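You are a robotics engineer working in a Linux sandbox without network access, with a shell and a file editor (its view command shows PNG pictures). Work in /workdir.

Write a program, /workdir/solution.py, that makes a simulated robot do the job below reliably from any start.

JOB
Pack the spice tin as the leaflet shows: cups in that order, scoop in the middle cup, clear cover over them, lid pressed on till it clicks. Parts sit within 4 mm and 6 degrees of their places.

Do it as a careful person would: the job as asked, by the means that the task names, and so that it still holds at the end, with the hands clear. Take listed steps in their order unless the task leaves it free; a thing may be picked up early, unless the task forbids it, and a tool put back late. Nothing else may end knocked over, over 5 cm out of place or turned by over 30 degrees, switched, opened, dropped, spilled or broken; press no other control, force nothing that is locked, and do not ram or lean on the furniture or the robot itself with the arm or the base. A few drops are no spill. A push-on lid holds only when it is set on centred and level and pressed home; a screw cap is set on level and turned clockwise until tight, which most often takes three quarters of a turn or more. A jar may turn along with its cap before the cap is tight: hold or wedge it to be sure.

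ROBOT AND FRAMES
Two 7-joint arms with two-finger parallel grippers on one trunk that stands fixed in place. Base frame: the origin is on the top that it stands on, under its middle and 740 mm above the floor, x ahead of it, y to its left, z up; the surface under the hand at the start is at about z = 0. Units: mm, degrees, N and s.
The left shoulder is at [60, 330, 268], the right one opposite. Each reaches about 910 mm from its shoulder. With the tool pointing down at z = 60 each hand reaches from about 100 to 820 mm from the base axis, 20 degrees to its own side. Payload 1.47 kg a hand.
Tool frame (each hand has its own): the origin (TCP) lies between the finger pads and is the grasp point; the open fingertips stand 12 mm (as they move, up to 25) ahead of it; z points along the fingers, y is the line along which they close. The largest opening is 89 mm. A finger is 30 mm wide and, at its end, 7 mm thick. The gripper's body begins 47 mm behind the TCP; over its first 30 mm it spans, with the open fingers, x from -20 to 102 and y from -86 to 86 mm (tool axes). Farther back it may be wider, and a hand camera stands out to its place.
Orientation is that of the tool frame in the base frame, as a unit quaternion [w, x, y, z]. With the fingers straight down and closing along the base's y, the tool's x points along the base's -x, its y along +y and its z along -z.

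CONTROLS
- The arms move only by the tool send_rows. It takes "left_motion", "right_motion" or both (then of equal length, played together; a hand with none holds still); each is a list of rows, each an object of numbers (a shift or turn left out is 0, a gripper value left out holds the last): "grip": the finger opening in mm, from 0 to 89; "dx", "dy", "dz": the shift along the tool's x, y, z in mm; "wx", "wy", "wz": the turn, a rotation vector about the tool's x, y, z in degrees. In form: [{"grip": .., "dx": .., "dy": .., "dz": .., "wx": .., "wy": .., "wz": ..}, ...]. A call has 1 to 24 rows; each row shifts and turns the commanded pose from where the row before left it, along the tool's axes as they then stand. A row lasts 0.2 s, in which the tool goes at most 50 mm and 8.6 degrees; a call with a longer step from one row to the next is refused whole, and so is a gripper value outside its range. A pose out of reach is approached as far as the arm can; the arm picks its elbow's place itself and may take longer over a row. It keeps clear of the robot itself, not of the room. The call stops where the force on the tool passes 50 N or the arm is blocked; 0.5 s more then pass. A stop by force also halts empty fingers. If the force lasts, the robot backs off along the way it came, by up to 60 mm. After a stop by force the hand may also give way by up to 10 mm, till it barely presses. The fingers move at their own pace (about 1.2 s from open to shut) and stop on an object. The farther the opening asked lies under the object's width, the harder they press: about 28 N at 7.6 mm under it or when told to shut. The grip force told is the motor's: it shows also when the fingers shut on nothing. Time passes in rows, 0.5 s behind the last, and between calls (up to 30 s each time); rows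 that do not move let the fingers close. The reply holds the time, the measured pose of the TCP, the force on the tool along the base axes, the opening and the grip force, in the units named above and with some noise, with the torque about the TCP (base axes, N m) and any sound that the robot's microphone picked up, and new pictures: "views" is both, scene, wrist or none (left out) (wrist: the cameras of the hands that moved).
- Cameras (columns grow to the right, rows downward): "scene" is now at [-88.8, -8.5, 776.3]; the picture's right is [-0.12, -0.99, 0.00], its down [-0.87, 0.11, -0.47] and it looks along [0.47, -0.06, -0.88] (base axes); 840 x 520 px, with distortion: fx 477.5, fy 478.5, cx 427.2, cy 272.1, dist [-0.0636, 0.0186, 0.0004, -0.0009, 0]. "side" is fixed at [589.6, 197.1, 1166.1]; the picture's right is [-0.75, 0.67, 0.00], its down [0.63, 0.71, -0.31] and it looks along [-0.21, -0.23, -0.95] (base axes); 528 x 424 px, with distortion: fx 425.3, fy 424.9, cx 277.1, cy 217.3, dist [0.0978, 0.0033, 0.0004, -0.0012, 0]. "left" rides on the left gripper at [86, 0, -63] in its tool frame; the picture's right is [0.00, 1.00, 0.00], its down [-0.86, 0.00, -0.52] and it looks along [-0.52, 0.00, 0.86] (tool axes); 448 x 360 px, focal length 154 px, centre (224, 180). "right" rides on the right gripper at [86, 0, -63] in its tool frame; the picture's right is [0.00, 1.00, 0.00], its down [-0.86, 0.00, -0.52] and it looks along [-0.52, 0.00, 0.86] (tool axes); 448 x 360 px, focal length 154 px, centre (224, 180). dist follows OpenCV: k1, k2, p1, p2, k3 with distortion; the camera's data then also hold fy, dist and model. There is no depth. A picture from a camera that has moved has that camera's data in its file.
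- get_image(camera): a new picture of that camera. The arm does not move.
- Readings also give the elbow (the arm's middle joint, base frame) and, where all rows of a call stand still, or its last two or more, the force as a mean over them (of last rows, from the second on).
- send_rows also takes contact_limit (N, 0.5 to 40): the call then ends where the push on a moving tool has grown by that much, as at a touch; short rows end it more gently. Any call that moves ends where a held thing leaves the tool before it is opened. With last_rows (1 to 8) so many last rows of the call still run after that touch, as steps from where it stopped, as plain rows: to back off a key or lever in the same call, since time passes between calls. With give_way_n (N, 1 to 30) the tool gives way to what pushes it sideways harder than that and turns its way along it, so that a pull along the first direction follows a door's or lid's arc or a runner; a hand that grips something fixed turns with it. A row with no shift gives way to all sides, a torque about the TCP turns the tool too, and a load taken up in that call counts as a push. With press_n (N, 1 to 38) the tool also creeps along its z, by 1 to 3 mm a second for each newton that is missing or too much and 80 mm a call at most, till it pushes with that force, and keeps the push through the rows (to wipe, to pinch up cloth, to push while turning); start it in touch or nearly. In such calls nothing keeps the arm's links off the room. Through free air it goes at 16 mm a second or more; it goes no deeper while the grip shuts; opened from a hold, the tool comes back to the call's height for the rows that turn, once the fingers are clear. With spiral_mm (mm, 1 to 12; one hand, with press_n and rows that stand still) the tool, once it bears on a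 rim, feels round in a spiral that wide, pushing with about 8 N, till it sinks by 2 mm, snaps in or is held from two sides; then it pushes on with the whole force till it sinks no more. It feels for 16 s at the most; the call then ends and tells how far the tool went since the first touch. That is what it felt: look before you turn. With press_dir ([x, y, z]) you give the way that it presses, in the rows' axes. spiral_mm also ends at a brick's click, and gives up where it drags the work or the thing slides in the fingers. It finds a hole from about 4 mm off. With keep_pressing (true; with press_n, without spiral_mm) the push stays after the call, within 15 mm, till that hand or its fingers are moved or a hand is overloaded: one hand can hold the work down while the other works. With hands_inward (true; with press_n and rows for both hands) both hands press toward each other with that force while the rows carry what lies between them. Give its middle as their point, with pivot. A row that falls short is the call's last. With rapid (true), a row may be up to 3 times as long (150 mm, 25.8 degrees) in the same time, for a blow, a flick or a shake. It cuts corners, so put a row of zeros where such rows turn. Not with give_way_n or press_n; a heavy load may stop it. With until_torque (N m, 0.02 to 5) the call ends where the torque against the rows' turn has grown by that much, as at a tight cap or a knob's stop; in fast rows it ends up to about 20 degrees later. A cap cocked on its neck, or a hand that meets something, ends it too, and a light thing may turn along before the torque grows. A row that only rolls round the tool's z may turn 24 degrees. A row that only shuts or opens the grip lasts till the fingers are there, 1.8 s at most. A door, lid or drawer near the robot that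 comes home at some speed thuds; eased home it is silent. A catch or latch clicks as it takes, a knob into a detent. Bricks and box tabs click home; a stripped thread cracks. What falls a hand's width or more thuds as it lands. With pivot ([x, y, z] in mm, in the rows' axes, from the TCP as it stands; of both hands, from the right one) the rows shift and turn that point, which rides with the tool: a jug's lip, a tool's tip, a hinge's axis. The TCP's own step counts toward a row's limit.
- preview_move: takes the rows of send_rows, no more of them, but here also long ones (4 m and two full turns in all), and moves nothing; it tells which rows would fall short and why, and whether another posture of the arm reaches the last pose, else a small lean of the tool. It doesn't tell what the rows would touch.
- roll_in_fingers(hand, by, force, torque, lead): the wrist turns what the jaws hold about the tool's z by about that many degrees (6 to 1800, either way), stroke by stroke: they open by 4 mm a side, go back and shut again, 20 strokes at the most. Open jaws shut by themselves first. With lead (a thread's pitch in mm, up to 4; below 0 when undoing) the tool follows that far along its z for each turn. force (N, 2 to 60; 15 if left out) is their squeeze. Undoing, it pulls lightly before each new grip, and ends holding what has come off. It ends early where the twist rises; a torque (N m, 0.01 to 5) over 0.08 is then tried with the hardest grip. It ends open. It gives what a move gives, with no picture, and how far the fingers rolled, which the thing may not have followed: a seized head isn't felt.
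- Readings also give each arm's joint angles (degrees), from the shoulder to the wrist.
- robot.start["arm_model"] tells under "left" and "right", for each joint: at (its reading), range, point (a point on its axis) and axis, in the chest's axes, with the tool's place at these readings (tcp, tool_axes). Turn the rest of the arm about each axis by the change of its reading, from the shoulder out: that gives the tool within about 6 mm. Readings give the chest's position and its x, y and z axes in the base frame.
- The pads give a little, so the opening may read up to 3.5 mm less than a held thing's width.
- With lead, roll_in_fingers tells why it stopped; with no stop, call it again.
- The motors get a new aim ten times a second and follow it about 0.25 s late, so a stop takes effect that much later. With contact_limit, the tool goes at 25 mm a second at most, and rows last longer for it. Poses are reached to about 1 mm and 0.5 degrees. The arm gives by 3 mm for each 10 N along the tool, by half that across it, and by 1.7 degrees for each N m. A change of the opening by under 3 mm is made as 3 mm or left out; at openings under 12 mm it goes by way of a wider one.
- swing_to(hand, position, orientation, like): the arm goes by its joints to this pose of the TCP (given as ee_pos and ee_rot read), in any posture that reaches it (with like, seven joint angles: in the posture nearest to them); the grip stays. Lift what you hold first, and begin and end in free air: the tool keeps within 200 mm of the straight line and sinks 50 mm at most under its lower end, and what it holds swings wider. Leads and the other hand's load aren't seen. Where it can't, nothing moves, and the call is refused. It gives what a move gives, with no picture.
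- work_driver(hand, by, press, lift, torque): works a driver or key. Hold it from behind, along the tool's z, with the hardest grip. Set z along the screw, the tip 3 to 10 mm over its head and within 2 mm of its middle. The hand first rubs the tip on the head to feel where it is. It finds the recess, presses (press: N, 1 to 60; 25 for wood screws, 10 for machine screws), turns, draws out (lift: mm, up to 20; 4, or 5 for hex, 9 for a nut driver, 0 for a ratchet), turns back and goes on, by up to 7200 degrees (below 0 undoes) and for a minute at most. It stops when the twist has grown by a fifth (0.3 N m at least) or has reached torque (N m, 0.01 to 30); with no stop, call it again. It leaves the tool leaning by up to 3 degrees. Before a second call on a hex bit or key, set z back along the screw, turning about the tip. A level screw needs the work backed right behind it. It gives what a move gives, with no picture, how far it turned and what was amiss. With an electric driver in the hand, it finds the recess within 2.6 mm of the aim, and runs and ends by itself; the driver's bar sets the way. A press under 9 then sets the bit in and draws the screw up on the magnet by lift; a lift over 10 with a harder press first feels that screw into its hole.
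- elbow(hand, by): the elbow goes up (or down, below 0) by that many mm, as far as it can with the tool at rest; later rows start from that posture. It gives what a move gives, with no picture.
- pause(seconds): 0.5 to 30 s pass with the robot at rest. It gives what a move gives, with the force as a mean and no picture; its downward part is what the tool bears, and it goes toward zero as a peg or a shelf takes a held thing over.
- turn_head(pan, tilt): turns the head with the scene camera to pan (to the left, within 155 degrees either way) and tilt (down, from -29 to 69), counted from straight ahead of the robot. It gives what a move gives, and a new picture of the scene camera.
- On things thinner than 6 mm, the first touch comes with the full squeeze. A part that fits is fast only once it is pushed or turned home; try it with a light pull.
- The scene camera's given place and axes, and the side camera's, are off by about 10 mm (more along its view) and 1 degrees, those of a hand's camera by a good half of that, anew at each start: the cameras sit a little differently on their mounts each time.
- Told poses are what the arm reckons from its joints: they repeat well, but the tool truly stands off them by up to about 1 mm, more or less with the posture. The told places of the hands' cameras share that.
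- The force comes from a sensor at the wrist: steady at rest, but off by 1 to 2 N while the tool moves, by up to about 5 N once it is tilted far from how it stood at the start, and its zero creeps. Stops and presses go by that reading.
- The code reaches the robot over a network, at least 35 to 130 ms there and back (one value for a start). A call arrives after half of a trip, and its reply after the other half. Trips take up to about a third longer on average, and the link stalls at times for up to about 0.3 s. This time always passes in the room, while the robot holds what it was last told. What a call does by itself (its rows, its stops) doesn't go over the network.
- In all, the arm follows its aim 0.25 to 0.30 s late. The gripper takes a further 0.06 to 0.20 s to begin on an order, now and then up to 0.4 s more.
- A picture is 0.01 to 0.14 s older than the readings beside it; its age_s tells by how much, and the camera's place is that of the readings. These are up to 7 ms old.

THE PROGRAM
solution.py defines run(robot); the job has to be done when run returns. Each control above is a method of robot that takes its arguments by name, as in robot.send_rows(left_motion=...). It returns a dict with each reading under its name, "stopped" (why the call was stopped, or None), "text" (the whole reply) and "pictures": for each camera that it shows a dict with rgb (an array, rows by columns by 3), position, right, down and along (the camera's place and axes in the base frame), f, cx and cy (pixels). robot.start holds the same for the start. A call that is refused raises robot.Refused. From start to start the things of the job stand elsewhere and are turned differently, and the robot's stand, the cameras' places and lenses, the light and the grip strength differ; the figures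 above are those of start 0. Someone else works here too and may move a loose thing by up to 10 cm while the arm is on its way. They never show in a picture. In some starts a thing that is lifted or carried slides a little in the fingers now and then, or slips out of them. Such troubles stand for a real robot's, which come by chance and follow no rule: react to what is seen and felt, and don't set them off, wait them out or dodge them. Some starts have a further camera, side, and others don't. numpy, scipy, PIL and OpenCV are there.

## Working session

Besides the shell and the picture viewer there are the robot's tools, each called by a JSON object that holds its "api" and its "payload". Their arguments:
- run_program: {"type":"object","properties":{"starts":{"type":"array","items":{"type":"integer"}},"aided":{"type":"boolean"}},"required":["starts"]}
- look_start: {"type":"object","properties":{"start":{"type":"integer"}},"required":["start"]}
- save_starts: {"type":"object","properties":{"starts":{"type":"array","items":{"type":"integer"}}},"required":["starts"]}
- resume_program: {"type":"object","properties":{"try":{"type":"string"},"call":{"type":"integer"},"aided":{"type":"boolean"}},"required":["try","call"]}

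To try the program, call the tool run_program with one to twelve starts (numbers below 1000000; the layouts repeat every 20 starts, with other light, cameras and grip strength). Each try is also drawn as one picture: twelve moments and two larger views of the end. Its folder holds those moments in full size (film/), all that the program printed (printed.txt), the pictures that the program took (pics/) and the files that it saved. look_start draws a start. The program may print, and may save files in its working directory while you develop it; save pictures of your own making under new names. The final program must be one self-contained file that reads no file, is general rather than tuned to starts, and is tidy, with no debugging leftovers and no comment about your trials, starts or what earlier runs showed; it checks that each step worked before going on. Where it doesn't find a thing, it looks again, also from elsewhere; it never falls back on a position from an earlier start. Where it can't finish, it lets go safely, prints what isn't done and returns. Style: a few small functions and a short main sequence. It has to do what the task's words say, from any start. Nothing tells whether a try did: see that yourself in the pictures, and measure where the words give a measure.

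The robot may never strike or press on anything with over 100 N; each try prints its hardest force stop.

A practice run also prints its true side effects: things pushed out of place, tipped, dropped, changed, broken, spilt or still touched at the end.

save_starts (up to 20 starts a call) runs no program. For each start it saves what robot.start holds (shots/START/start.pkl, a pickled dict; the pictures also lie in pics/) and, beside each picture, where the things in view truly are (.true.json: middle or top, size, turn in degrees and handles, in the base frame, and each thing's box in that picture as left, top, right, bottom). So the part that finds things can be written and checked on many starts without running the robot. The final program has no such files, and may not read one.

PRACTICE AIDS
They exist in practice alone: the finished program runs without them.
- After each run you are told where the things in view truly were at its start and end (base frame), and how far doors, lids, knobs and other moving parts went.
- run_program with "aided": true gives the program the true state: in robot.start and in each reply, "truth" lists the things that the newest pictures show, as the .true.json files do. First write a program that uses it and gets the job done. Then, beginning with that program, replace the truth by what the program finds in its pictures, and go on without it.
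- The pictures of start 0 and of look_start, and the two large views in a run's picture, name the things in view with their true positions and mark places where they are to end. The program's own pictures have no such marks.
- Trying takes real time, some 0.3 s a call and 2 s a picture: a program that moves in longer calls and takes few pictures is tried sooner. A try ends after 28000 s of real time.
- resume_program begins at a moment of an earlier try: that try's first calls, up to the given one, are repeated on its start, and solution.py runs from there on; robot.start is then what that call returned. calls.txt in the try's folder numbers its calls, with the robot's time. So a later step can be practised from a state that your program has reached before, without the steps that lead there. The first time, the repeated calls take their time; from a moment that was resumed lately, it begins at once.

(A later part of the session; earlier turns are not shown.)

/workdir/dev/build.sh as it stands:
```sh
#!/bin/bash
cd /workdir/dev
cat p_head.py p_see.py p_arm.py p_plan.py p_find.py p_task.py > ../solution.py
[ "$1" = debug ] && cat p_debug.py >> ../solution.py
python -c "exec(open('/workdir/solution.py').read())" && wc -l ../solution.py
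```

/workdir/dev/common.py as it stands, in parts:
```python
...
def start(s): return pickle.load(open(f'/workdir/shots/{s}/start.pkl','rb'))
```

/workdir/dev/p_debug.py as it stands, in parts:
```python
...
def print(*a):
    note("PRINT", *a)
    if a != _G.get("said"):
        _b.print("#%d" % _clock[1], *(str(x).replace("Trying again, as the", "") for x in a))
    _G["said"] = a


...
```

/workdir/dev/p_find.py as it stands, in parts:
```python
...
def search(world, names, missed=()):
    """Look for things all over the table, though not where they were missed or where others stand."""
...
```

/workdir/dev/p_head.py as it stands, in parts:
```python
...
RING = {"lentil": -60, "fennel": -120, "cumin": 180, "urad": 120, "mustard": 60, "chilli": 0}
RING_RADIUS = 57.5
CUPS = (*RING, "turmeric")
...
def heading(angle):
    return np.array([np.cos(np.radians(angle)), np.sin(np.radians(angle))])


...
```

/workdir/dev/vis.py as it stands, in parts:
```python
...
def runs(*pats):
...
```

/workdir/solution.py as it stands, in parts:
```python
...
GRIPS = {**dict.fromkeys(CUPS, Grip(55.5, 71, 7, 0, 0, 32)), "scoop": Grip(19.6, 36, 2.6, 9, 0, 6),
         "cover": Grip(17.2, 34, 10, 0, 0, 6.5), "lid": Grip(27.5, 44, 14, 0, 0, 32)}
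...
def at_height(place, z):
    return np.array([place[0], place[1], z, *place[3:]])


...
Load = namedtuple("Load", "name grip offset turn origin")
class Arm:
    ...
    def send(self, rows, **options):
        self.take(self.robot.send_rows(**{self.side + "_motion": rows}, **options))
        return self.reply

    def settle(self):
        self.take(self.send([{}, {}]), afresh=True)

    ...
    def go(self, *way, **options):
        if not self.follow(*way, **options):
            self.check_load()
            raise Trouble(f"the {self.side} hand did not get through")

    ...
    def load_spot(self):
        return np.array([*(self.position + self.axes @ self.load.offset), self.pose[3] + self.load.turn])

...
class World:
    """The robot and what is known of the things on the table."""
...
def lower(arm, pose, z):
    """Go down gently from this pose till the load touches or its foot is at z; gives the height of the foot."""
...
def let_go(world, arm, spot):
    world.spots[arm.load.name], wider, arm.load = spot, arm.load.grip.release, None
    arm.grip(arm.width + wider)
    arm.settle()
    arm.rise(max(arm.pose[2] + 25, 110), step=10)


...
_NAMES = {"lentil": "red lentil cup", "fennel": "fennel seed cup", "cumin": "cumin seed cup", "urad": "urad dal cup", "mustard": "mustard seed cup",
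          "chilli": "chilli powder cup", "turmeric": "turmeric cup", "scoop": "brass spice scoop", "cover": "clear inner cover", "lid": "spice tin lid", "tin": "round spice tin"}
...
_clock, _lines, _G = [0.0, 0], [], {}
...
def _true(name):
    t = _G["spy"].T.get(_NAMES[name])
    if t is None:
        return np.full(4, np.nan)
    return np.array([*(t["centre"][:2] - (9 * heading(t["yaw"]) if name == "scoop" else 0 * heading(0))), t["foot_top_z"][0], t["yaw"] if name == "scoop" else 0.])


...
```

View /workdir/runs/022_start53/film.png

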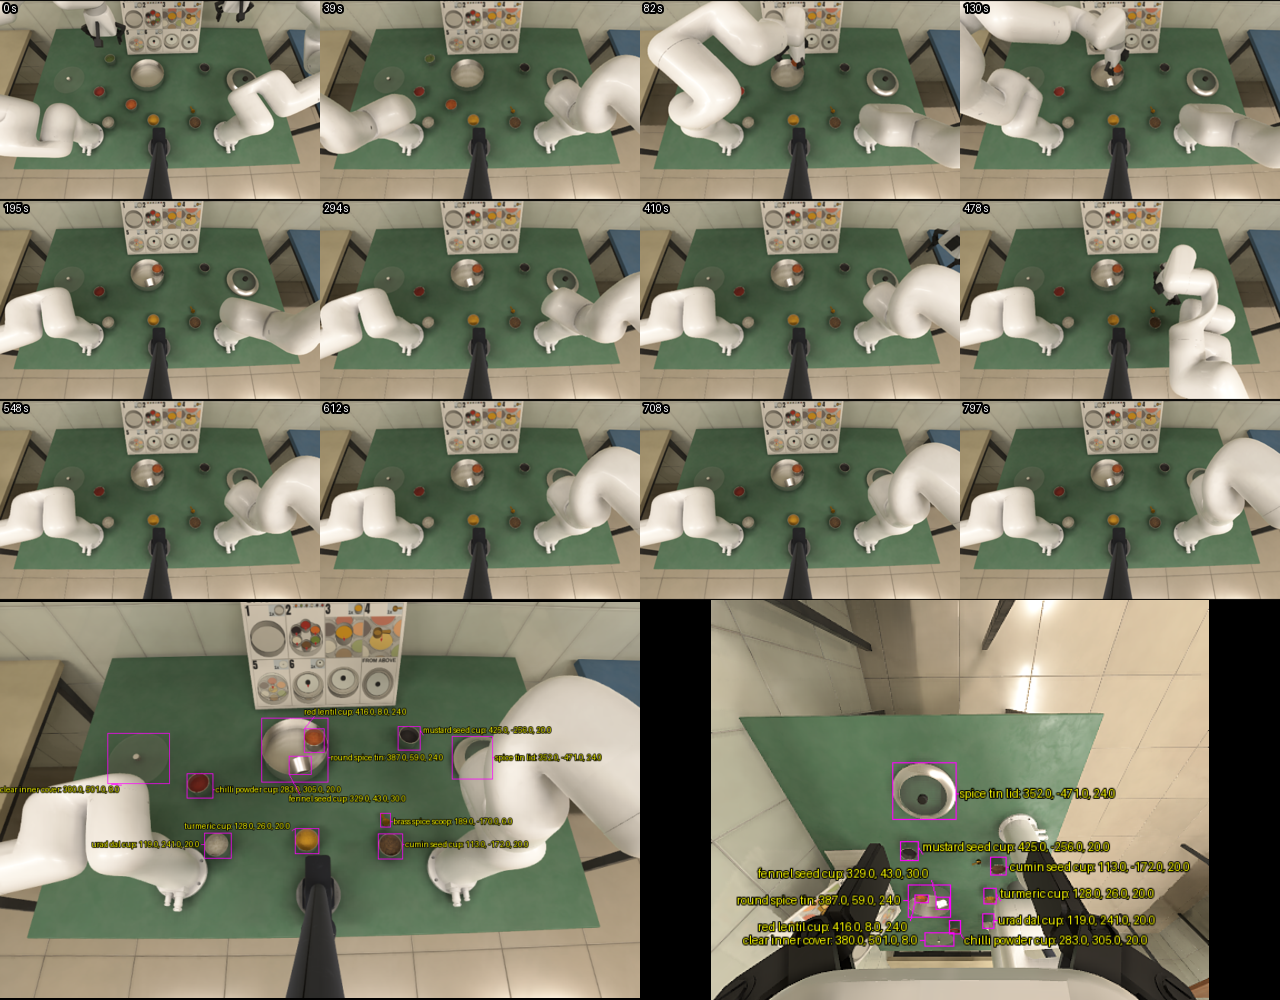

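```bash
cd /workdir/runs/; for r in 012_* 013_* 015_* 022_*; do n=$(grep -c "left the tool" $r/notes.txt); m=$(grep -c "TRUTH moved" $r/notes.txt); p=$(grep -cE "PLAN|grip 43.5" $r/notes.txt); echo -n "$r:$n "; done; echo; grep -H -B2 "left the tool" 012_*/notes.txt 013_*/notes.txt 015_*/notes.txt 022_*/notes.txt | grep -E "left the tool|grip " | sed 's/array//g; s/  */ /g; s/the held thing left the tool; the commanded pose is now the measured one//' | cut -c1-150
```

```text
012_start20:0 012_start21:1 012_start22:0 012_start23:0 012_start24:1 012_start25:0 012_start26:0 012_start27:0 012_start28:1 012_start29:0 013_start20:0 013_start23:0 013_start26:0 015_start20:2 015_start26:0 015_start30:0 015_start31:0 015_start32:0 015_start33:0 015_start34:0 015_start35:0 015_start36:0 015_start37:0 015_start38:1 015_start39:0 022_start40:3 022_start41:0 022_start42:0 022_start44:0 022_start46:0 022_start48:3 022_start50:1 022_start51:0 022_start52:1 022_start53:2 022_start54:0 022_start59:0 
012_start21/notes.txt: 90.1 #69 follow left [402.8 32.2 111.7 -60. 0. ] miss [-14.4 33. -0.6] 0.43 stopped in row 12 (left hand): 
012_start24/notes.txt: 72.5 #56 follow left [243.8 -8.8 111.7 -60. 0. ] miss [0.9 0.1 0.4] 0.48 stopped in row 11 (left hand): 
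012_start28/notes.txt: 300.1 #266 follow left [353.9 10.5 88. 60. 0. ] miss [101.9 336.3 0.1] 0.54 stopped in row 5 (left hand): 
015_start20/notes.txt: 338.4 #258 STOPPED stopped in row 1 (right hand):  [250.0, 619.5, 379.9] [134.4, -114.6, 111.6]
015_start20/notes.txt- 379.2 #297 grip 43.5 55.5
015_start20/notes.txt: 380.8 #298 STOPPED stopped in row 5 (right hand):  [250.0, 619.4, 379.9] [181.6, -222.6, 110.4]
015_start38/notes.txt- 399.4 #295 grip 15.5 27.5
015_start38/notes.txt: 400.8 #296 STOPPED stopped in row 5 (right hand):  [249.9, 620.6, 379.9] [370.8, -439.3, 117.8]
022_start40/notes.txt- 171.6 #134 grip 43.5 54.8
022_start40/notes.txt: 173.1 #135 STOPPED stopped in row 5 (right hand):  [250.8, 618.6, 382.9] [322.7, -299.2, 111.3]
022_start40/notes.txt- 275.1 #224 grip 43.5 55.6
022_start40/notes.txt: 276.5 #225 STOPPED stopped in row 5 (right hand):  [250.5, 619.9, 379.7] [279.4, -398.6, 111.6]
022_start40/notes.txt- 482.5 #386 grip 15.5 28.1
022_start40/notes.txt: 486.0 #389 STOPPED stopped in row 6 (right hand):  [248.7, 620.5, 378.4] [405.2, -316.9, 128.3]
022_start48/notes.txt- 174.5 #129 grip 43.5 55.5
022_start48/notes.txt: 178.2 #132 STOPPED stopped in row 7 (left hand):  [241.7, 200.0, 111.8] [252.5, -620.2, 379.9]
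022_start48/notes.txt- 220.3 #171 grip 43.5 55.5
022_start48/notes.txt: 221.8 #172 STOPPED stopped in row 5 (left hand):  [487.9, 297.2, 111.3] [252.4, -620.1, 379.9]
022_start48/notes.txt- 505.6 #391 grip 43.5 54.4
022_start48/notes.txt: 507.2 #392 STOPPED stopped in row 5 (left hand):  [492.5, 299.4, 111.5] [252.4, -620.1, 379.9]
022_start50/notes.txt- 412.6 #330 grip 5.2 17.2
022_start50/notes.txt: 414.2 #331 STOPPED stopped in row 5 (left hand):  [342.4, 383.9, 90.4] [250.3, -619.8, 380.4]
022_start52/notes.txt- 134.5 #104 grip 43.5 54.3
022_start52/notes.txt: 135.8 #105 STOPPED stopped in row 5 (left hand):  [215.4, 180.5, 110.8] [250.9, -620.7, 379.1]
022_start53/notes.txt- 104.2 #81 grip 43.5 55.5
022_start53/notes.txt: 105.6 #82 STOPPED stopped in row 5 (left hand):  [491.5, 272.7, 111.5] [249.6, -619.4, 380.8]
022_start53/notes.txt- 117.8 #97 grip 43.5 55.5
022_start53/notes.txt: 123.4 #100 STOPPED stopped in row 18 (left hand):  [358.6, 9.6, 111.3] [249.6, -619.3, 380.9]
```

```bash
cd /workdir/runs/; grep -H "  held " 013_*/notes.txt 015_*/notes.txt 022_*/notes.txt | python3 -c "
import sys,re
import numpy as np
rows=[]
for l in sys.stdin:
    m=re.search(r'held (\w+) \(array\(\[(.*?)\]\), array\(\[(.*?)\]\)\) (\S+)',l)
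    if not m: print(l.strip()[:120]); continue
    e=np.array([float(x) for x in m.group(2).split(',')])
    rows.append(e)
    if abs(e[2])>1.8 or m.group(4) not in('0','1'): print(l.split('/')[0],l.split()[2] if l.split()[1][0]!='#' else l.split()[1],m.group(1),e,m.group(3),m.group(4))
print(len(rows))
"
```

```text
015_start20 #277 chilli [1.4 0.1 2.7 0. ] -0.1,  0.9,  0. ,  0.  3
015_start20 #279 chilli [1.3 0.2 2.2 0. ] 0.3, 0.8, 0. , 0.  3
015_start38 #166 mustard [ 1.4 -1.2  1.1  0. ]  0.1, -0.4,  0. ,  0.  3
022_start48/notes.txt: 240.5 #191   held urad None 2
022_start48/notes.txt: 279.5 #220   held urad None 0
022_start48/notes.txt: 317.6 #249   held urad None 0
022_start48/notes.txt: 355.9 #278   held urad None 0
022_start48/notes.txt: 394.3 #307   held urad None 2
022_start48/notes.txt: 432.8 #336   held urad None 4
022_start48/notes.txt: 472.3 #366   held urad None 1
022_start54 #66 lentil [-1.1  1.4  1.4  0. ] -0.8,  0.2,  0. ,  0.  2
428
```

```bash
cd /workdir/dev; cat vis.py; cat s13.py; python logs.py 022_start48 1.4 2 191,220
```

```text
import sys,glob,os; sys.path.insert(0,'/workdir/dev')
import data as _d
from data import load,mont,NAMES
exec(open('/workdir/dev/p_head.py').read()+open('/workdir/dev/p_see.py').read())
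np.set_printoptions(suppress=True,precision=2,linewidth=170)
def runs(*pats):
    for pat in pats:
      for d in sorted(glob.glob('/workdir/runs/'+pat)):
        b=os.path.basename(d)
        if not os.path.exists(d+'/log.pkl'): continue
        if b<'013': yield from _d.runs(b); continue
        L=load(d+'/log.pkl'); T={}
        for e in L:
            T.update(e['truth']); e['T']={k:T[v] for k,v in NAMES.items() if v in T}; e['T']['leaflet']=T.get('leaflet'); e['mount']=e['used']; e['run']=b
        yield b,L
def tspot(t,name): 
    return np.array([*(t['centre'][:2]-(9*heading(t['yaw']) if name=='scoop' else 0*heading(0))),t['foot_top_z'][0],t['yaw'] if name=='scoop' else 0.])
def view(e): return View(e['pic'],e['mount'][:6])
def tyaw(e): return Rotation.from_quat(np.roll(e['state'][e['cam']+'_ee_rot'],-1)).as_euler('ZYX',degrees=True)[0]
def px(v,P):
    q=(P-v.position)@v.axes; return q[:,:2]/q[:,2:]*v.picture['f']+[v.picture['cx'],v.picture['cy']]
def crop(e,v,P,k,size=240,marks=()):
    c=px(v,np.array([P[:3]]))[0]; s=size/(2*k)
    M=np.array([[-s,0,size/2+s*c[0]],[0,-s,size/2+s*c[1]]]); im=cv2.warpAffine(np.ascontiguousarray(e['pic']['rgb'][:,:,::-1]),M,(size,size),flags=cv2.INTER_CUBIC)
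    for Q,col in marks:
        for u in px(v,Q): cv2.circle(im,tuple(int(round(x)) for x in M@[*u,1]),1,col,-1)
    return im
# accuracy + scores of the real locate on all logged close views
from vis import *
import pickle
rng=np.random.default_rng(0); R={}
for b,L in runs(*sys.argv[1:]):
    for e in L:
        if e['cam']=='scene' or e['tag'].split()[0] not in('aim','find','align'): continue
        name=e['tag'].split()[1]
        v=view(e)
        for n in (name,'tin'):
            if n=='tin' and (e['tag'].split()[0]!='align' or name=='lid'): continue
            if NAMES[n] not in e['truth'] or e['T'][n]['tilt']>4: continue
            s=tspot(e['T'][n],n); held=e['state'][e['cam']+'_grip_force']>10 and n!='tin'
            if held and n=='cover' or np.linalg.norm(v.position-s[:3])>300: continue
            kind=('cup' if n in CUPS else n)+(' held' if held else ' table' if s[2]<2 else ' in')
            g=s+rng.uniform(-1,1,4)*[3,3,0,4*(n=='scoop')]
            r=locate(v,n,g,8,turn=180 if kind=='scoop table' else 20)
            if r is None: print('none',kind,b,e['call'],refine(v,LOOKS[n],s)[1]); continue
            d=r-s; d[3]=wrap(d[3])
            if n=='scoop': d[:2]+=9*(heading(r[3])-heading(s[3]))
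            R.setdefault(kind,[]).append([np.hypot(*d[:2]),abs(d[3]),edge_score(v,LOOKS[n],r[None])[0]])
            if np.hypot(*d[:2])>3.5 or (abs(d[3])>5 and kind!='scoop in'): print('off',kind,b,e['call'],d)
for k,r in sorted(R.items()):
    r=np.array(r); print('%-12s n %3d xy rms %.2f max %.1f yaw rms %.1f max %.1f score min %.2f p5 %.2f med %.2f'%(k,len(r),np.sqrt((r[:,0]**2).mean()),r[:,0].max(),np.sqrt((r[:,1]**2).mean()),r[:,1].max(),r[:,2].min(),*np.percentile(r[:,2],[5,50])))
```

View /workdir/view/a.png

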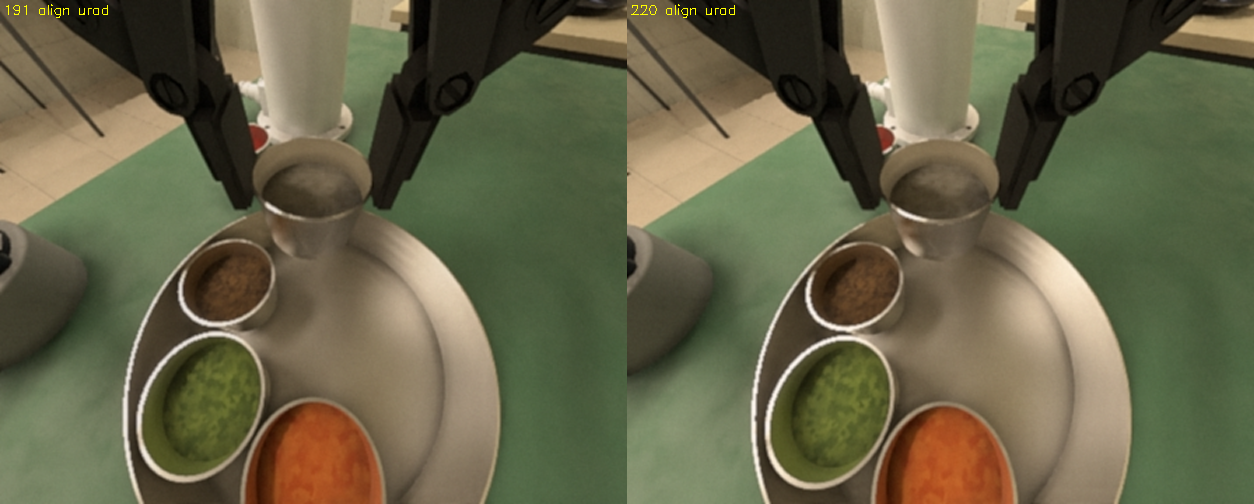

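```bash
cd /workdir/runs/; cat 015_*/notes.txt 022_*/notes.txt | python3 -c "
import sys,re
import numpy as np
np.set_printoptions(precision=2,suppress=True)
R={};tin=None
for l in sys.stdin:
    m=re.search(r'(held|tin) (\w+) \(array\(\[(.*?)\]\), array\(\[(.*?)\]\)\) (\S+)',l)
    if not m: continue
    e,d=(np.array([float(x) for x in m.group(k).split(',')]) for k in (3,4))
    if m.group(1)=='tin': tin=e; continue
    k=m.group(2); k=k if k in('scoop','lid') else 'cup'
    t=tin*(k!='lid')
    R.setdefault(k,[]).append([np.hypot(*(e-t)[:2]),np.hypot(*(e-d-t)[:2]),np.hypot(*(e-d/2-t)[:2]),abs(e[3]),abs(e[3]-d[3])])
for k,r in R.items():
    r=np.array(r); print(k,len(r),'rms seen/reckoned/mean/yaw seen/yaw reck',np.sqrt(np.nanmean(r**2,0)),'p95',np.nanpercentile(r,95,axis=0),'max',np.nanmax(r,0))
"; cat ../dev/cupstat.py; python ../dev/cupstat.py '022_*' | tail -20
```

```text
cup 258 rms seen/reckoned/mean/yaw seen/yaw reck [1.35 1.44 1.27 0.   0.  ] p95 [2.72 2.5  2.53 0.   0.  ] max [4.2  3.11 3.25 0.   0.  ]
scoop 84 rms seen/reckoned/mean/yaw seen/yaw reck [ 3.82  2.04  2.67 10.06  1.86] p95 [ 6.7   3.19  4.77 21.87  3.95] max [ 8.25  4.4   6.32 23.7   4.5 ]
lid 32 rms seen/reckoned/mean/yaw seen/yaw reck [1.52 1.12 1.19 0.   0.  ] p95 [2.41 1.93 1.88 0.   0.  ] max [2.51 2.26 2.25 0.   0.  ]
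import re,glob,sys,numpy as np
RING = {"lentil": -60, "fennel": -120, "cumin": 180, "urad": 120, "mustard": 60, "chilli": 0,"turmeric":0}
def arr(s): return np.array([float(x) for x in re.findall(r'-?\d+\.?\d*',s)])
np.set_printoptions(suppress=True,precision=1,linewidth=170)
R={}
for f in sorted(sum((glob.glob('/workdir/runs/%s/notes.txt'%p) for p in sys.argv[1:]),[])):
    L=open(f).read().split('\n'); yaw=None; tin=None; pend=None
    for l in L:
        if ' PLAN ' in l: b=re.findall(r'\[[^\]]*\]',l); yaw=arr(b[1])[3]; side=l.split()[4]
        if '  tin tin (' in l: tin=arr(l.split('array')[1])[:2]
        m=re.search(r' lower (\w+) (\S+) (\S+)',l)
        if m and m[1] in RING and float(m[2])>-4: pend=m[1]; foot=float(m[3])
        m=re.search(r' sight (\w+) True',l)
        if m and m[1]==pend and 'off place' in l:
            b=re.findall(r'\[[^\]]*\]',l); off=arr(b[2])[:2]; true=off-arr(b[1])[:2]+tin
            rot=lambda v,a: np.array([[np.cos(a),np.sin(a)],[-np.sin(a),np.cos(a)]])@v
            a=np.radians(yaw); r=np.radians(RING[pend]); tilt=int(re.search(r'tilt (\d+)',l)[1])
            R.setdefault(pend,[]).append([*rot(off,a),*rot(true,a),*rot(true,r),np.linalg.norm(true),tilt])
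            if np.linalg.norm(true)>2.3 or tilt>1: print(f.split('/')[3],pend,side,'foot',foot,'seen(tool)',rot(off,a),'true(tool)',rot(true,a),'true(rad,tan)',rot(true,r),tilt)
            pend=None
for k,r in R.items(): r=np.array(r); print(k,len(r),'mean',r.mean(0),'sd',r.std(0))
r=np.vstack(list(R.values())); print('all mean',r.mean(0),'sd',r.std(0))
022_start40 urad left foot 15.1 seen(tool) [-0.1  1.7] true(tool) [-1.6  1.7] true(rad,tan) [ 1.6 -1.7] 0
022_start46 lentil left foot 3.5 seen(tool) [1.1 0.4] true(tool) [2.6 0. ] true(rad,tan) [2.6 0. ] 0
022_start50 urad left foot 15.1 seen(tool) [-1.5 -0.6] true(tool) [-3.  -0.8] true(rad,tan) [3.  0.8] 4
022_start51 chilli left foot 14.0 seen(tool) [1.9 0.5] true(tool) [ 2.5 -0. ] true(rad,tan) [-2.5  0. ] 1
022_start54 mustard right foot 13.9 seen(tool) [0.3 2.6] true(tool) [-0.4  2.3] true(rad,tan) [ 0.4 -2.3] 0
022_start59 fennel left foot 13.3 seen(tool) [-0.7 -0. ] true(tool) [-2.6  0. ] true(rad,tan) [ 2.6 -0. ] 1
022_start59 cumin left foot 15.1 seen(tool) [-0.8 -0.7] true(tool) [-3.5 -2. ] true(rad,tan) [3.5 2. ] 5
022_start59 urad left foot 13.69 seen(tool) [-1.   1.5] true(tool) [-1.5  1.8] true(rad,tan) [ 1.5 -1.8] 0
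022_start59 turmeric left foot 13.2 seen(tool) [-1.2 -1.6] true(tool) [-2.5 -2.6] true(rad,tan) [-3.1 -1.9] 0
lentil 12 mean [0.3 0.4 0.2 0.4 0.6 0.1 1.4 0.1] sd [0.8 0.7 1.2 0.7 1.1 0.8 0.6 0.3]
fennel 11 mean [ 0.2  0.1 -0.7 -0.   0.7  0.   1.   0.1] sd [0.5 0.5 0.9 0.4 0.9 0.4 0.7 0.3]
cumin 11 mean [ 0.2  0.1 -0.8 -0.3  0.8  0.3  1.2  0.5] sd [0.6 0.4 1.1 0.7 1.1 0.7 1.  1.4]
urad 10 mean [-0.   0.7 -0.7  0.5  0.7 -0.5  1.5  0.4] sd [0.9 0.8 1.2 0.9 1.2 0.9 0.8 1.2]
mustard 10 mean [ 0.4  0.3  0.6  0.2  0.3 -0.1  1.1  0. ] sd [0.3 1.  0.6 0.9 0.7 0.9 0.5 0. ]
chilli 10 mean [ 0.5  0.1  0.4 -0.2 -0.   0.   1.4  0.1] sd [0.7 0.7 1.2 0.8 1.3 0.8 0.5 0.3]
turmeric 10 mean [-0.   0.1 -0.4 -0.2 -0.2 -0.1  0.6  0. ] sd [0.6 0.7 0.8 0.9 1.  0.7 1.1 0. ]
all mean [ 0.2  0.3 -0.2  0.1  0.4 -0.   1.2  0.2] sd [0.7 0.7 1.2 0.8 1.1 0.8 0.8 0.8]
```

```bash
cd /workdir/dev; cat > s14.py <<'E'
from vis import *
for b,L in runs(*sys.argv[1:]):
    print(b)
    last=None
    for tag in ('aim scoop','align cover','find cover','align lid','END'):
        es=[e for e in L if e['tag']==tag] if tag!='END' else L[-1:]
        if not es: continue
        e=es[0]; T=e['T']; tin=T['tin']['centre'][:2]; out=[]
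        for n in (*CUPS,'cover','lid'):
            t=T[n]; p=tin+(RING_RADIUS*heading(RING[n]) if n in RING else 0); d=np.array(t['centre'][:2])-p
            if np.hypot(*d)>20: continue
            u=heading(RING.get(n,0)); out.append('%s %+.0f%+.0f%s%s'%(n[:3],d@u,d@[-u[1],u[0]],' t%d'%t['tilt'] if t['tilt'] else '',' z%d-%d'%tuple(t['foot_top_z']) if n in('cover','lid') or t['foot_top_z'][1]!=44 else ''))
        print('  %-11s'%tag,'; '.join(out))
E
python s14.py '022_*'
```

```text
022_start40Traceback (most recent call last):
  File "/workdir/dev/s14.py", line 10, in <module>
    t=T[n]; p=tin+(RING_RADIUS*heading(RING[n]) if n in RING else 0); d=np.array(t['centre'][:2])-p
              ~~~^^~~~~~~~~~~~~~~~~~~~~~~~~~~~~~~~~~~~~~~~~~~~~~~~~~
TypeError: can only concatenate list (not "int") to list
```

```bash
cd /workdir/dev; sed -i "s/tin=T\['tin'\]\['centre'\]\[:2\]/tin=np.array(T['tin']['centre'][:2])/" s14.py; python s14.py '022_*'
```

```text
022_start40
  aim scoop   len +1-0; fen +0-0; cum +0+0; ura +2-2; mus +0-0; chi -0+0; tur +0+0
  align cover len +1-0; fen +0-0; cum +0+0; ura +2-2; mus +0-0; chi -0+0; tur +0+0; cov +1-1 z57-74
  find cover  len +1-0; fen +0-0; cum +0+0; ura +2-2; mus +0-0; chi -0+0; tur +0+0
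  align lid   len +1-0; fen +0-0; cum +0+0; ura +1-1; mus -0-1; chi +0-1; tur +1-1; cov +0+0 z44-60; lid +2-1 z71-119
  END         len +1-1; fen +1-1; cum +0+0; ura +1-1; mus -1-1; chi -0+0; tur +0+0; cov -1+0 z44-60; lid +0+0 z39-86
022_start41
  aim scoop   len -1-0; fen +2-0; cum +0+0; ura +2+0; mus -0+1; chi +0+1; tur +0+0
  align cover len -1-0; fen +2-0; cum +0+0; ura +2+0; mus -0+1; chi +0+1; tur +0+0; cov -2+1 z57-76
  find cover  len -1-0; fen +2-0; cum +0+0; ura +2+0; mus -0+1; chi +0+1; tur +0+0
  align lid   len -1-0; fen +1-1; cum +0+0; ura +2+0; mus +0-0; chi +0+1; tur +1+0; cov -2+0 z44-60; lid +0+0 z71-119
  END         len -1+1; fen +1-1; cum -0-0; ura +1-0; mus +1+0; chi +2+1; tur +1+1; cov -1+1 z44-60; lid +0+0 z39-86
022_start42
  aim scoop   len +0+0; fen +0-0; cum -0-0; ura -0-1; mus -1-1; chi +2+0; tur +0+0
  align cover len +0+0; fen +0-0; cum -0-0; ura -0-1; mus -1-1; chi +2+0; tur +0+0; cov -3-1 t1 z57-75
  find cover  len +0+0; fen +0-0; cum -0-0; ura -0-1; mus -1-1; chi +2+0; tur +0+0
  align lid   len +1+1; fen +0-0; cum -0-0; ura -0-1; mus -1-1; chi +2+0; tur +1+0; cov +0-1 z44-60; lid +1-2 z71-119
  END         len -1+1; fen +0-0; cum -0-0; ura +1-1; mus -1-1; chi +2+0; tur +0+0; cov +0-1 z44-60; lid +0+0 z39-86
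022_start44
  aim scoop   len -1+1; fen -0+1; cum +1-1; ura -0-1; mus +1+0; chi -0-1; tur +0+0
  align cover len -1+1; fen -0+1; cum +1-1; ura -0-1; mus +1+0; chi -0-1; tur +0+0; cov +0+0 t1 z57-74
  find cover  len -1+1; fen -0+1; cum +1-1; ura -0-1; mus +1+0; chi -0-1; tur +0+0
  align lid   len +1+1; fen +1+1; cum -0+0; ura -2-1; mus +1-1; chi +0-2; tur +1-1; cov +0-1 z44-60; lid +0+0 z72-120
  END         len +0+0; fen +1+1; cum +0+0; ura -1-0; mus +0-0; chi -0-2; tur +0-1; cov +0-1 z44-60; lid +0+0 z39-86
022_start46
  aim scoop   len +3-0; fen +1+0; cum +0+1; ura +1-0; mus -0+1; chi +2+1; tur +0+0
  align cover len +3-0; fen +1+0; cum +0+1; ura +1-0; mus -0+1; chi +2+1; tur +0+0; cov +2-3 z57-74
  find cover  len +3-0; fen +1+0; cum +0+1; ura +1-0; mus -0+1; chi +2+1; tur +0+0
  align lid   len +2+0; fen +0-0; cum +0+0; ura +2-1; mus +1+1; chi +2+2; tur +0+1; cov +1+3 t2 z43-65; lid -1+3 z72-121
  END         len +1+1; fen -2-0; cum -1-2; ura +1-3; mus +1-1; chi +2+1; tur +2+1; cov +1+1 z44-60; lid +0+0 z39-86
022_start48
  END         len -1+1; fen +0-0; cum +2+0
022_start50
  aim scoop   len +1-0; fen +2-0; cum -0+0; ura +2+1 t3 z3-47; mus -1+0; chi -0-1; tur +0+0
  align cover len +1-0; fen +2-0; cum -0+0; ura +2+1 t3 z3-47; mus -1+0; chi -0-1; tur +0+0; cov -1+0 z59-76
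  find cover  len +1-0; fen +2-0; cum -0+0; ura +2+1 t3 z3-47; mus -1+0; chi -0-1; tur +0+0
  align lid   len +1-0; fen +2-0; cum -0+0; ura +2+1 t2 z4-46; mus -1+0; chi -0-1; tur +0+0; cov +3-2 t1 z45-65; lid -1-1 z73-122
  END         len -0+3; fen -1-1; cum -1-2; ura +3-0; mus +1+0; chi +0+1; tur +1+2; cov +1+0 z44-60; lid +0+1 z40-87
022_start51
  aim scoop   len -0+1; fen -1-1; cum +0+0; ura -1-0; mus +1+0; chi -2+0 t1 z4-45; tur +0+1
  align cover len -0+1; fen -1-1; cum +0+0; ura -1-0; mus +1+0; chi -2+0 t1 z4-45; tur +0+1; cov -2+0 z59-77
  find cover  len -0+1; fen -1-1; cum +0+0; ura -1-0; mus +1+0; chi -2+0 t1 z4-45; tur +0+1
  align lid   len -0+1; fen -1-1; cum +0+0; ura -1-0; mus +1+0; chi -2+0; tur +0+1; cov -1-1 z44-60; lid +0+2 t1 z72-122
  END         len -0+1; fen -0-1; cum +0+0; ura -1-0; mus +1+0; chi -2+0; tur +0+0; cov -1-1 z44-60; lid +0+0 z39-86
022_start52
  aim scoop   len +1+1; fen +0-0; cum +1+1; ura -0-1; mus +1-1; chi -2+1; tur +1+0
  align cover len +1+1; fen +0-0; cum +1+1; ura -0-1; mus +1-1; chi -2+1; tur +1+0; cov +0+0 z57-73
  find cover  len +1+1; fen +0-0; cum +1+1; ura -0-1; mus +1-1; chi -2+1; tur +1+0
  align lid   len +1+1; fen +0-0; cum +1+1; ura -0-1; mus +1-1; chi -2+1; tur +1+0; cov -2+3 t2 z43-65; lid -1+2 z70-117
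  END         len +0+2; fen -0+1; cum +1+1; ura -0-1; mus +1+0; chi -0+2; tur +1+1; cov +0+1 z44-60; lid +0+0 z39-86
022_start53
  END         len +1-0
022_start54
  aim scoop   len +1-0; fen -0+1; cum +0+0; ura -1+1; mus +0+2; chi +0-1; tur +0+0
  align cover len +1-0; fen -0+1; cum +0+0; ura -1+1; mus +0+2; chi +0-1; tur +0+0; cov +0+1 z57-74
  find cover  len +1-0; fen -0+1; cum +0+0; ura -1+1; mus +0+2; chi +0-1; tur +0+0
  align lid   len +1-0; fen -0+1; cum +0+0; ura -1+1; mus +0+2; chi +0-1; tur +0+0; cov -2+0 z44-60; lid -2+1 z70-118
  END         len +1-0; fen -1+0; cum -0-1; ura -2-1; mus +0-0; chi +2-2; tur +1+0; cov +0+0 z44-60; lid +0+0 z39-86
022_start59
  aim scoop   len +2-1; fen +2+1 t1 z4-45; cum +2+0; ura +2-2; mus +1+0; chi +2+0; tur -3-2
  align cover len +2-2; fen +2+1; cum +2+0; ura +2-2; mus +1+0; chi +2+0; tur -2+0; cov +0-1 z56-73
  find cover  len +2-2; fen +2+1; cum +2+0; ura +2-2; mus +1+0; chi +2+0; tur -2+0
  align lid   len +2-1; fen +2+1; cum +0+0; ura +2-2; mus +1+0; chi +2+0; tur -2+0; cov +1-1 z44-60; lid +0+0 z73-120
  END         len +2-1; fen +2+1; cum +0+0; ura +2-2; mus +1+0; chi +2+0; tur -2+0; cov +1-1 z44-60; lid +0+0 z39-86
```

```bash
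cd /workdir/dev; python s14.py '015_*' '013_*' | grep -E "start|align lid|END" | sed 's/len.*tur/.. tur/'; cd ../runs; grep -H -E "lower (cover|lid)" 015*/notes.txt | sed 's/  */ /g; s/notes.txt//' | cut -c1-110
```

```text
015_start20
  END         .. tur +3+2
015_start26
  END         .. tur -1+2
015_start30
  END         .. tur +0+0
015_start31
  END         .. tur +0+0
015_start32
  END         .. tur +0+0
015_start33
  END         len +2+0; fen +3-1 t3 z4-47
015_start34
  END         .. tur +1+0 t51 z2-79
015_start35
  align lid   .. tur +0+0; cov +2+1 z44-60; lid +1+1 z70-118
  END         .. tur -1+0; cov +1+1 z44-60; lid +0+0 z39-86
015_start36
  END         .. tur +0+0
015_start37
  align lid   .. tur +0+0; cov +1+1 z44-60; lid +2+3 z71-119
  END         .. tur -1+1; cov +0+1 z44-60; lid +0+0 z39-86
015_start38
  align lid   .. tur +0-1; cov +0+0 z44-60; lid -1+2 t1 z73-123
  END         .. tur +0-1; cov +0+0 z44-60; lid +0+0 z39-86
015_start39
  END         .. tur -2-3 t1 z4-45
013_start20
  END         len +1+1; fen +1+1; cum -0-1; ura +2-1
013_start23
  align lid   .. tur +0+0; cov +0+0 z44-60; lid +0+0 z71-119
  END         .. tur +1+0; cov +0+0 z44-60; lid +0+0 z39-86
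013_start26
  END         .. tur +0+0
015_start35/: 557.1 #434 lower cover 39.0 47.2 [-0.2, -0.3, -0.7] [0.08, -0.03, 0.03]
015_start35/: 571.6 #441 lower cover -5 0.9 [-0.1, -0.3, -0.7] [0.08, -0.01, 0.03]
015_start35/: 602.6 #466 lower cover 39.0 44.0 [-0.2, -0.4, 0.3] [0.08, -0.01, 0.02]
015_start35/: 634.9 #492 lower lid 34.5 40.2 [0.2, 0.4, -0.5] [-0.07, 0.08, 0.0]
015_start37/: 399.0 #319 lower cover 39.0 44.0 [0.0, 0.1, 0.5] [-0.04, 0.01, 0.0]
015_start37/: 430.3 #347 lower lid 34.5 41.7 [0.1, -2.3, -1.9] [-0.15, 0.06, 0.0]
015_start38/: 375.3 #274 lower cover 39.0 43.9 [0.3, -0.2, 0.3] [-0.02, 0.0, 0.0]
015_start38/: 424.0 #317 lower lid 34.5 40.6 [3.3, -0.7, -1.1] [0.02, 0.08, -0.02]
```

```bash
cd /workdir; sed -n '358,366p;405,420p' runs/022_start40/calls.txt | cut -c1-200; cat dev/t_lid.py | head -60; grep -E "PLAN (cover|lid)|MOUNT" runs/022_start40/notes.txt
```

```text
358 439.8 s send_rows
359 439.8 s preview_move
360 444.0 s send_rows
361 444.1 s get_image
362 446.4 s send_rows
363 447.4 s send_rows
364 458.8 s send_rows
365 461.0 s send_rows
366 462.0 s send_rows
405 500.1 s send_rows
406 500.1 s preview_move
407 503.1 s send_rows
408 503.2 s get_image
409 504.2 s send_rows
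410 504.3 s get_image
411 507.7 s send_rows
412 508.7 s send_rows
413 516.2 s send_rows
414 518.4 s send_rows
415 519.4 s send_rows
416 522.4 s send_rows
417 524.6 s send_rows
418 525.6 s send_rows
419 526.8 s send_rows
420 527.8 s send_rows


def run(robot):
    robot.start["arm_model"] = {"left": {"point": [[60, 330, 0]]}, "right": {"point": [[60, -330, 0]]}}
    world = World(robot)
    arm = world.arms[1]
    def show(tag):
        r = arm.reply
        note(tag, r["right_ee_pos"], r["right_ft_force"], r["right_torque"], r["right_width"], r.get("heard"), (r["stopped"] or "")[:30])
    arm.rise(135); arm.go(np.array([374, 82, 135, -60, 0.]), step=30)
    for off in (6, 4, 3, 2):
        arm.go(np.array([374 + off, 82, 112, -60, 0.]), step=10)
        lower(arm, 90, 3); show("touch %d" % off)
        world.look("right", "lid off %d" % off); note(robot.T["round spice tin"]["centre"], robot.T["spice tin lid"])
        arm.rise(112)
    arm.go(np.array([374 + 2.5, 82, 112, -60, 0.]), step=10)
    lower(arm, 90, 3); show("touch")
    for k in range(4):
        arm.send([{}] * 12, press_n=25, give_way_n=2); show("press")
        pass
        if arm.reply.get("heard"): break
    arm.send([{}] * 3); show("rest")
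    arm.send([{}] * 3); show("rest")
    for k in range(6):
        arm.send([{"dz": -2.0}, {}, {}]); show("back")
        if arm.reply["right_ft_force"][2] < 1: break
    arm.grip(42); show("open")
    arm.send([{"dz": -10.0}] * 4); show("up")
    world.look("right", "end"); note(robot.T["round spice tin"]["centre"], robot.T["spice tin lid"])
  31.7 #24 MOUNT 5 [-0.4 -0.7 -1.  -0.   0.3 -0. ] tin err [0.8 0.5 0.  0. ] worst 0.94
  56.4 #43 MOUNT 5 [ 0.2  3.6  7.1  0.1 -0.2 -0. ] tin err [0.5 1.6 0.  0. ] worst 1.45
 430.5 #350 PLAN cover left 17.2 [484.1 371.8  31.5  60.    0. ] [366.7 -74.2  89.5  60.    0. ] packs
 475.8 #379 PLAN lid right 27.5 [ 432.7 -474.6   56.8  -75.     0. ] [366.5 -73.8 128.8 -75.    0. ] packs
 491.4 #397 PLAN lid right 27.5 [ 413.3 -377.2   56.8  -74.9    0. ] [366.5 -73.8 128.8 -75.    0. ] packs
```

```bash
cd /workdir/dev; cat > x_seat.py <<'E'


def _state(robot, arm):
    robot.get_image(camera=arm.side)
    tin = _true("tin"); out = []
    for n in (*CUPS, "cover", "lid"):
        t = robot.T.get(_NAMES[n])
        if t is None: continue
        d = np.array(t["centre"][:2]) - tin[:2] - (RING_RADIUS * heading(RING[n]) if n in RING else 0)
        if np.hypot(*d) < 20:
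            out.append("%s%+.0f%+.0f%s%s" % (n[:2], *d, " t%d" % t["tilt"] if t["tilt"] else "", " z%d-%d" % tuple(t["foot_top_z"]) if n in ("cover", "lid") else ""))
    return "tin %s " % tin[:2] + " ".join(out)


def _run(robot):
    robot.start["arm_model"] = {"left": {"point": [[60, 330, 0]]}, "right": {"point": [[60, -330, 0]]}}
    world = World(robot)
    arm = world.arms[0]
    home = arm.pose.copy()
    arm.load = Load("cover", GRIPS["cover"], arm.axes.T @ np.array([0, 0, -31.5]), 0, home)
    _b.print(_state(robot, arm))
    for off, ang, press, wide in ((0, 0, 5, 4), (0, 0, 2, 4), (0, 0, 5, 3), (3, 0, 2, 4), (3, 120, 2, 4), (3, 240, 5, 4), (2, 60, 0, 0), (2, 180, 0, 0), (2.5, 300, 0, 0), (1, 300, 0, 0), (0, 0, 0, 0), (0, 0, 10, 4)):
        pose = arm.pose.copy(); pose[:2] += (_true("tin") - _true("cover"))[:2] + off * heading(ang)
        foot = lower(arm, pose, 39)
        r = arm.reply
        _b.print("off", off, ang, "touch %.1f" % foot, r["left_torque"], _state(robot, arm))
        t0 = r["t"]
        if press:
            r = arm.send([{}] * 4, press_n=press, spiral_mm=wide)
        else:
            r = arm.send([{}] * 8, press_n=6)
        _b.print("  press", press, wide, "%.1fs foot %.1f" % (r["t"] - t0, arm.load_spot()[2]), r["left_ft_force"], r["left_torque"], (r["stopped"] or "")[30:70], _state(robot, arm))
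        arm.settle(); arm.go(at_height(arm.pose, home[2]), step=5); _state(robot, arm)
    _G["world"].spots["tin"] = np.zeros(4)
E
./build.sh debug; cat x_seat.py >> ../solution.py
```

```text
1051 ../solution.py
```

{"api": "resume_program", "payload": {"try": "022_start40", "call": 361, "aided": true}}

```text
start 40: the program ran to its end; ended at 552 s after 65 calls; force stops 0; side effects: dabba cover is still touched; picture: runs/023_start40/film.png
truly, at the start (base frame, mm): round spice tin middle [366.0, -75.0, 24.0], turned -102.0 degrees; turmeric cup middle [183.0, -229.0, 20.0], turned -16.0 degrees; chilli powder cup middle [129.0, -114.0, 20.0], turned -146.0 degrees; mustard seed cup middle [171.0, -409.0, 20.0], turned 69.0 degrees; urad dal cup middle [343.0, 134.0, 20.0], turned 117.0 degrees; cumin seed cup middle [322.0, -301.0, 20.0], turned -79.0 degrees; fennel seed cup middle [154.0, 257.0, 20.0], turned 45.0 degrees; red lentil cup middle [432.0, 103.0, 20.0], turned -178.0 degrees; brass spice scoop middle [555.0, -297.0, 6.0], turned -157.0 degrees; clear inner cover middle [483.0, 371.0, 8.0], turned -44.0 degrees; spice tin lid middle [432.0, -475.0, 24.0], turned -20.0 degrees; leaflet middle [623.0, -42.0, 133.0], turned -81.0 degrees
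truly, at the end (base frame, mm): round spice tin middle [363.0, -74.0, 24.0], turned -103.0 degrees; turmeric cup middle [364.0, -75.0, 24.0], turned -13.0 degrees; chilli powder cup middle [421.0, -76.0, 24.0], turned -148.0 degrees; mustard seed cup middle [394.0, -25.0, 24.0], turned -44.0 degrees; urad dal cup middle [336.0, -23.0, 24.0], turned 120.0 degrees; cumin seed cup middle [306.0, -73.0, 24.0], turned -79.0 degrees; fennel seed cup middle [334.0, -124.0, 24.0], turned 49.0 degrees; red lentil cup middle [392.0, -126.0, 24.0], turned -178.0 degrees; brass spice scoop middle [364.0, -72.0, 36.0], turned -94.0 degrees; clear inner cover middle [362.0, -75.0, 64.0], turned -29.0 degrees; spice tin lid middle [432.0, -475.0, 24.0], turned -20.0 degrees; leaflet middle [623.0, -42.0, 133.0], turned -81.0 degrees
, 0.0, -0.02] tin [365. -74.] le+0-1 fe-0-0 cu+0-0 ur+2+2 mu+1+0 ch+0+0 tu+1+0 co+0-1 t1 z44-64
  press 2 4 8.3s foot 42.9 [0.0, 1.3, 0.6] [0.13, 0.07, -0.04] it sank and bears again, or is held from tin [365. -74.] le+0-1 fe-0-0 cu+0-0 ur+2+1 mu+1+0 ch+0+0 tu+1+0 co-1-1 z44-60
off 0 0 touch 43.1 [0.06, 0.03, 0.02] tin [365. -74.] le+0-1 fe-0-0 cu+0-0 ur+2+1 mu+1-1 ch+0+0 tu+1+0 co-1+0 z44-60
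  press 5 3 7.4s foot 42.6 [-0.7, -0.7, 0.6] [0.05, 0.01, -0.07] it sank and bears again, or is held from tin [364. -74.] le+0-2 fe-0-0 cu+0-0 ur+2+1 mu+1-1 ch+0-1 tu+1-1 co+2+0 z44-60
off 3 0 touch 45.3 [0.07, 0.02, 0.01] tin [364. -74.] le+0-2 fe-0-0 cu+0-0 ur+2+1 mu+1-1 ch+0-1 tu+1-1 co+3+0 t1 z44-65
  press 2 4 9.1s foot 42.2 [-0.2, -0.1, -0.1] [0.04, 0.0, 0.02] it sank and bears again, or is held from tin [364. -74.] le+0-2 fe-0-0 cu+0-0 ur+2+1 mu+2-1 ch+0-1 tu+1-1 co+1-2 z44-60
off 3 120 touch 46.0 [0.03, -0.02, 0.01] tin [364. -74.] le+0-2 fe-0-0 cu+0-0 ur+2+1 mu+2-1 ch+0-1 tu+1-1 co-1+3 t1 z46-66
  press 2 4 12.9s foot 41.8 [-0.6, -0.5, 0.3] [0.08, 0.05, 0.03] it sank and bears again, or is held from tin [364. -74.] le+0-2 fe-0-0 cu+0+1 ur+2+1 mu+2-1 ch+0-1 tu+1+0 co+2+0 z44-60
off 3 240 touch 44.1 [0.06, -0.02, 0.0] tin [364. -74.] le+0-2 fe-0-0 cu+0+1 ur+2+1 mu+2-1 ch+0-1 tu+1-1 co-2-4 t2 z44-65
  press 5 4 5.8s foot 43.3 [-0.4, -0.9, -0.9] [0.12, -0.06, 0.02] it sank and bears again, or is held from tin [363. -74.] le-1-2 fe-1-0 cu+0+1 ur+2+2 mu+2-1 ch+0-1 tu+1+0 co-2-2 t2 z43-66
off 2 60 touch 43.1 [-0.04, -0.03, 0.03] tin [363. -74.] le-1-2 fe-1-0 cu+0+1 ur+2+2 mu+2-1 ch+0-1 tu+1+0 co+0+1 t1 z44-64
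  press 0 0 2.2s foot 41.1 [-0.4, -0.6, 5.4] [0.05, 0.07, 0.02]  tin [363. -74.] le-1-2 fe-0-0 cu+0+1 ur+2+2 mu+2-1 ch+0-1 tu+1+0 co+1+1 z44-60
off 2 180 touch 42.9 [0.02, -0.06, 0.0] tin [363. -74.] le-1-2 fe-0-0 cu+0+1 ur+2+2 mu+2-1 ch+0-1 tu+1+0 co+0-1 z46-62
  press 0 0 2.3s foot 40.9 [-1.3, 2.8, 7.7] [0.09, 0.07, 0.0]  tin [363. -74.] le+0-2 fe-0-0 cu+0+1 ur+2+2 mu+2-1 ch+0-1 tu+1-1 co+0-2 z44-60
#65 Traceback (most recent call last):
  File "solution.py", line 1042, in run
    _run(spy)
    ~~~~^^^^^
  File "solution.py", line 1084, in _run
    arm.settle(); arm.go(at_height(arm.pose, home[2]), step=5); _state(robot, arm)
                  ~~~~~~^^^^^^^^^^^^^^^^^^^^^^^^^^^^^^^^^^^^^^
  File "solution.py", line 318, in go
    raise Trouble(f"the {self.side} hand did not get through")
<run_path>.Trouble: the left hand did not get through

END t 552 cpu 1.2
```

```bash
cd /workdir; head -8 runs/023_start40/printed.txt | cut -c1-220; tail -8 runs/023_start40/notes.txt | cut -c1-220
```

```text
tin [366. -75.] le+0-1 fe-0-0 cu-0-0 ur+1+2 mu+0+0 ch-0+0 tu+0+0 co+1-1 z57-74
off 0 0 touch 43.9 [0.06, -0.01, 0.01] tin [366. -75.] le+0-1 fe-0-0 cu-0-0 ur+1+2 mu+0+0 ch-0+0 tu+0+0 co+1+1 z44-60
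  press 5 4 9.7s foot 43.4 [-0.2, -0.9, 0.5] [0.1, 0.0, 0.02] it sank and bears again, or is held from tin [365. -74.] le+0-1 fe-0-0 cu+0-0 ur+2+2 mu+1+0 ch+0+0 tu+1+0 co+2+0 z44-60
off 0 0 touch 44.9 [0.07, 0.0, -0.02] tin [365. -74.] le+0-1 fe-0-0 cu+0-0 ur+2+2 mu+1+0 ch+0+0 tu+1+0 co+0-1 t1 z44-64
  press 2 4 8.3s foot 42.9 [0.0, 1.3, 0.6] [0.13, 0.07, -0.04] it sank and bears again, or is held from tin [365. -74.] le+0-1 fe-0-0 cu+0-0 ur+2+1 mu+1+0 ch+0+0 tu+1+0 co-1-1 z44-60
off 0 0 touch 43.1 [0.06, 0.03, 0.02] tin [365. -74.] le+0-1 fe-0-0 cu+0-0 ur+2+1 mu+1-1 ch+0+0 tu+1+0 co-1+0 z44-60
  press 5 3 7.4s foot 42.6 [-0.7, -0.7, 0.6] [0.05, 0.01, -0.07] it sank and bears again, or is held from tin [364. -74.] le+0-2 fe-0-0 cu+0-0 ur+2+1 mu+1-1 ch+0-1 tu+1-1 co+2+0 z44-60
off 3 0 touch 45.3 [0.07, 0.02, 0.01] tin [364. -74.] le+0-2 fe-0-0 cu+0-0 ur+2+1 mu+1-1 ch+0-1 tu+1-1 co+3+0 t1 z44-65
    ~~~~^^^^^
  File "solution.py", line 1084, in _run
    arm.settle(); arm.go(at_height(arm.pose, home[2]), step=5); _state(robot, arm)
                  ~~~~~~^^^^^^^^^^^^^^^^^^^^^^^^^^^^^^^^^^^^^^
  File "solution.py", line 318, in go
    raise Trouble(f"the {self.side} hand did not get through")
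<run_path>.Trouble: the left hand did not get through
```

```bash
cd /workdir/dev; python - <<'E'
s=open('x_seat.py').read()
s=s[:s.index('def _run')]+'''def _run(robot):
    robot.start["arm_model"] = {"left": {"point": [[60, 330, 0]]}, "right": {"point": [[60, -330, 0]]}}
    world = World(robot)
    arm = world.arms[1]
    home = arm.pose.copy()
    arm.load = Load("lid", GRIPS["lid"], arm.axes.T @ np.array([0, 0, -56.8]), 0, home)
    _b.print(_state(robot, arm))
    off, ang = OFF
    pose = arm.pose.copy(); pose[:2] += (_true("tin") - _true("lid"))[:2] + off * heading(ang)
    foot = lower(arm, pose, 34.5)
    r = arm.reply
    _b.print("off", off, ang, "touch %.1f" % foot, r["right_ee_pos"], _state(robot, arm))
    for k in (dict(press_n=26, spiral_mm=4), dict(press_n=1)):
        t0 = r["t"]
        r = arm.send([{}] * 4, **k)
        _b.print("  press %.1fs foot %.1f" % (r["t"] - t0, arm.load_spot()[2]), r["right_ee_pos"], r["right_ft_force"], r.get("heard"), (r["stopped"] or "")[30:70], _state(robot, arm))
    arm.settle()
    let_go(world, arm, np.zeros(4))
    _b.print(_state(robot, arm))
    _G["world"].spots["tin"] = np.zeros(4)
'''
open('x_lid.py','w').write(s)
E
./build.sh debug; cat x_lid.py >> ../solution.py; echo "OFF=(0,0)" >> ../solution.py
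```

```text
1051 ../solution.py
```

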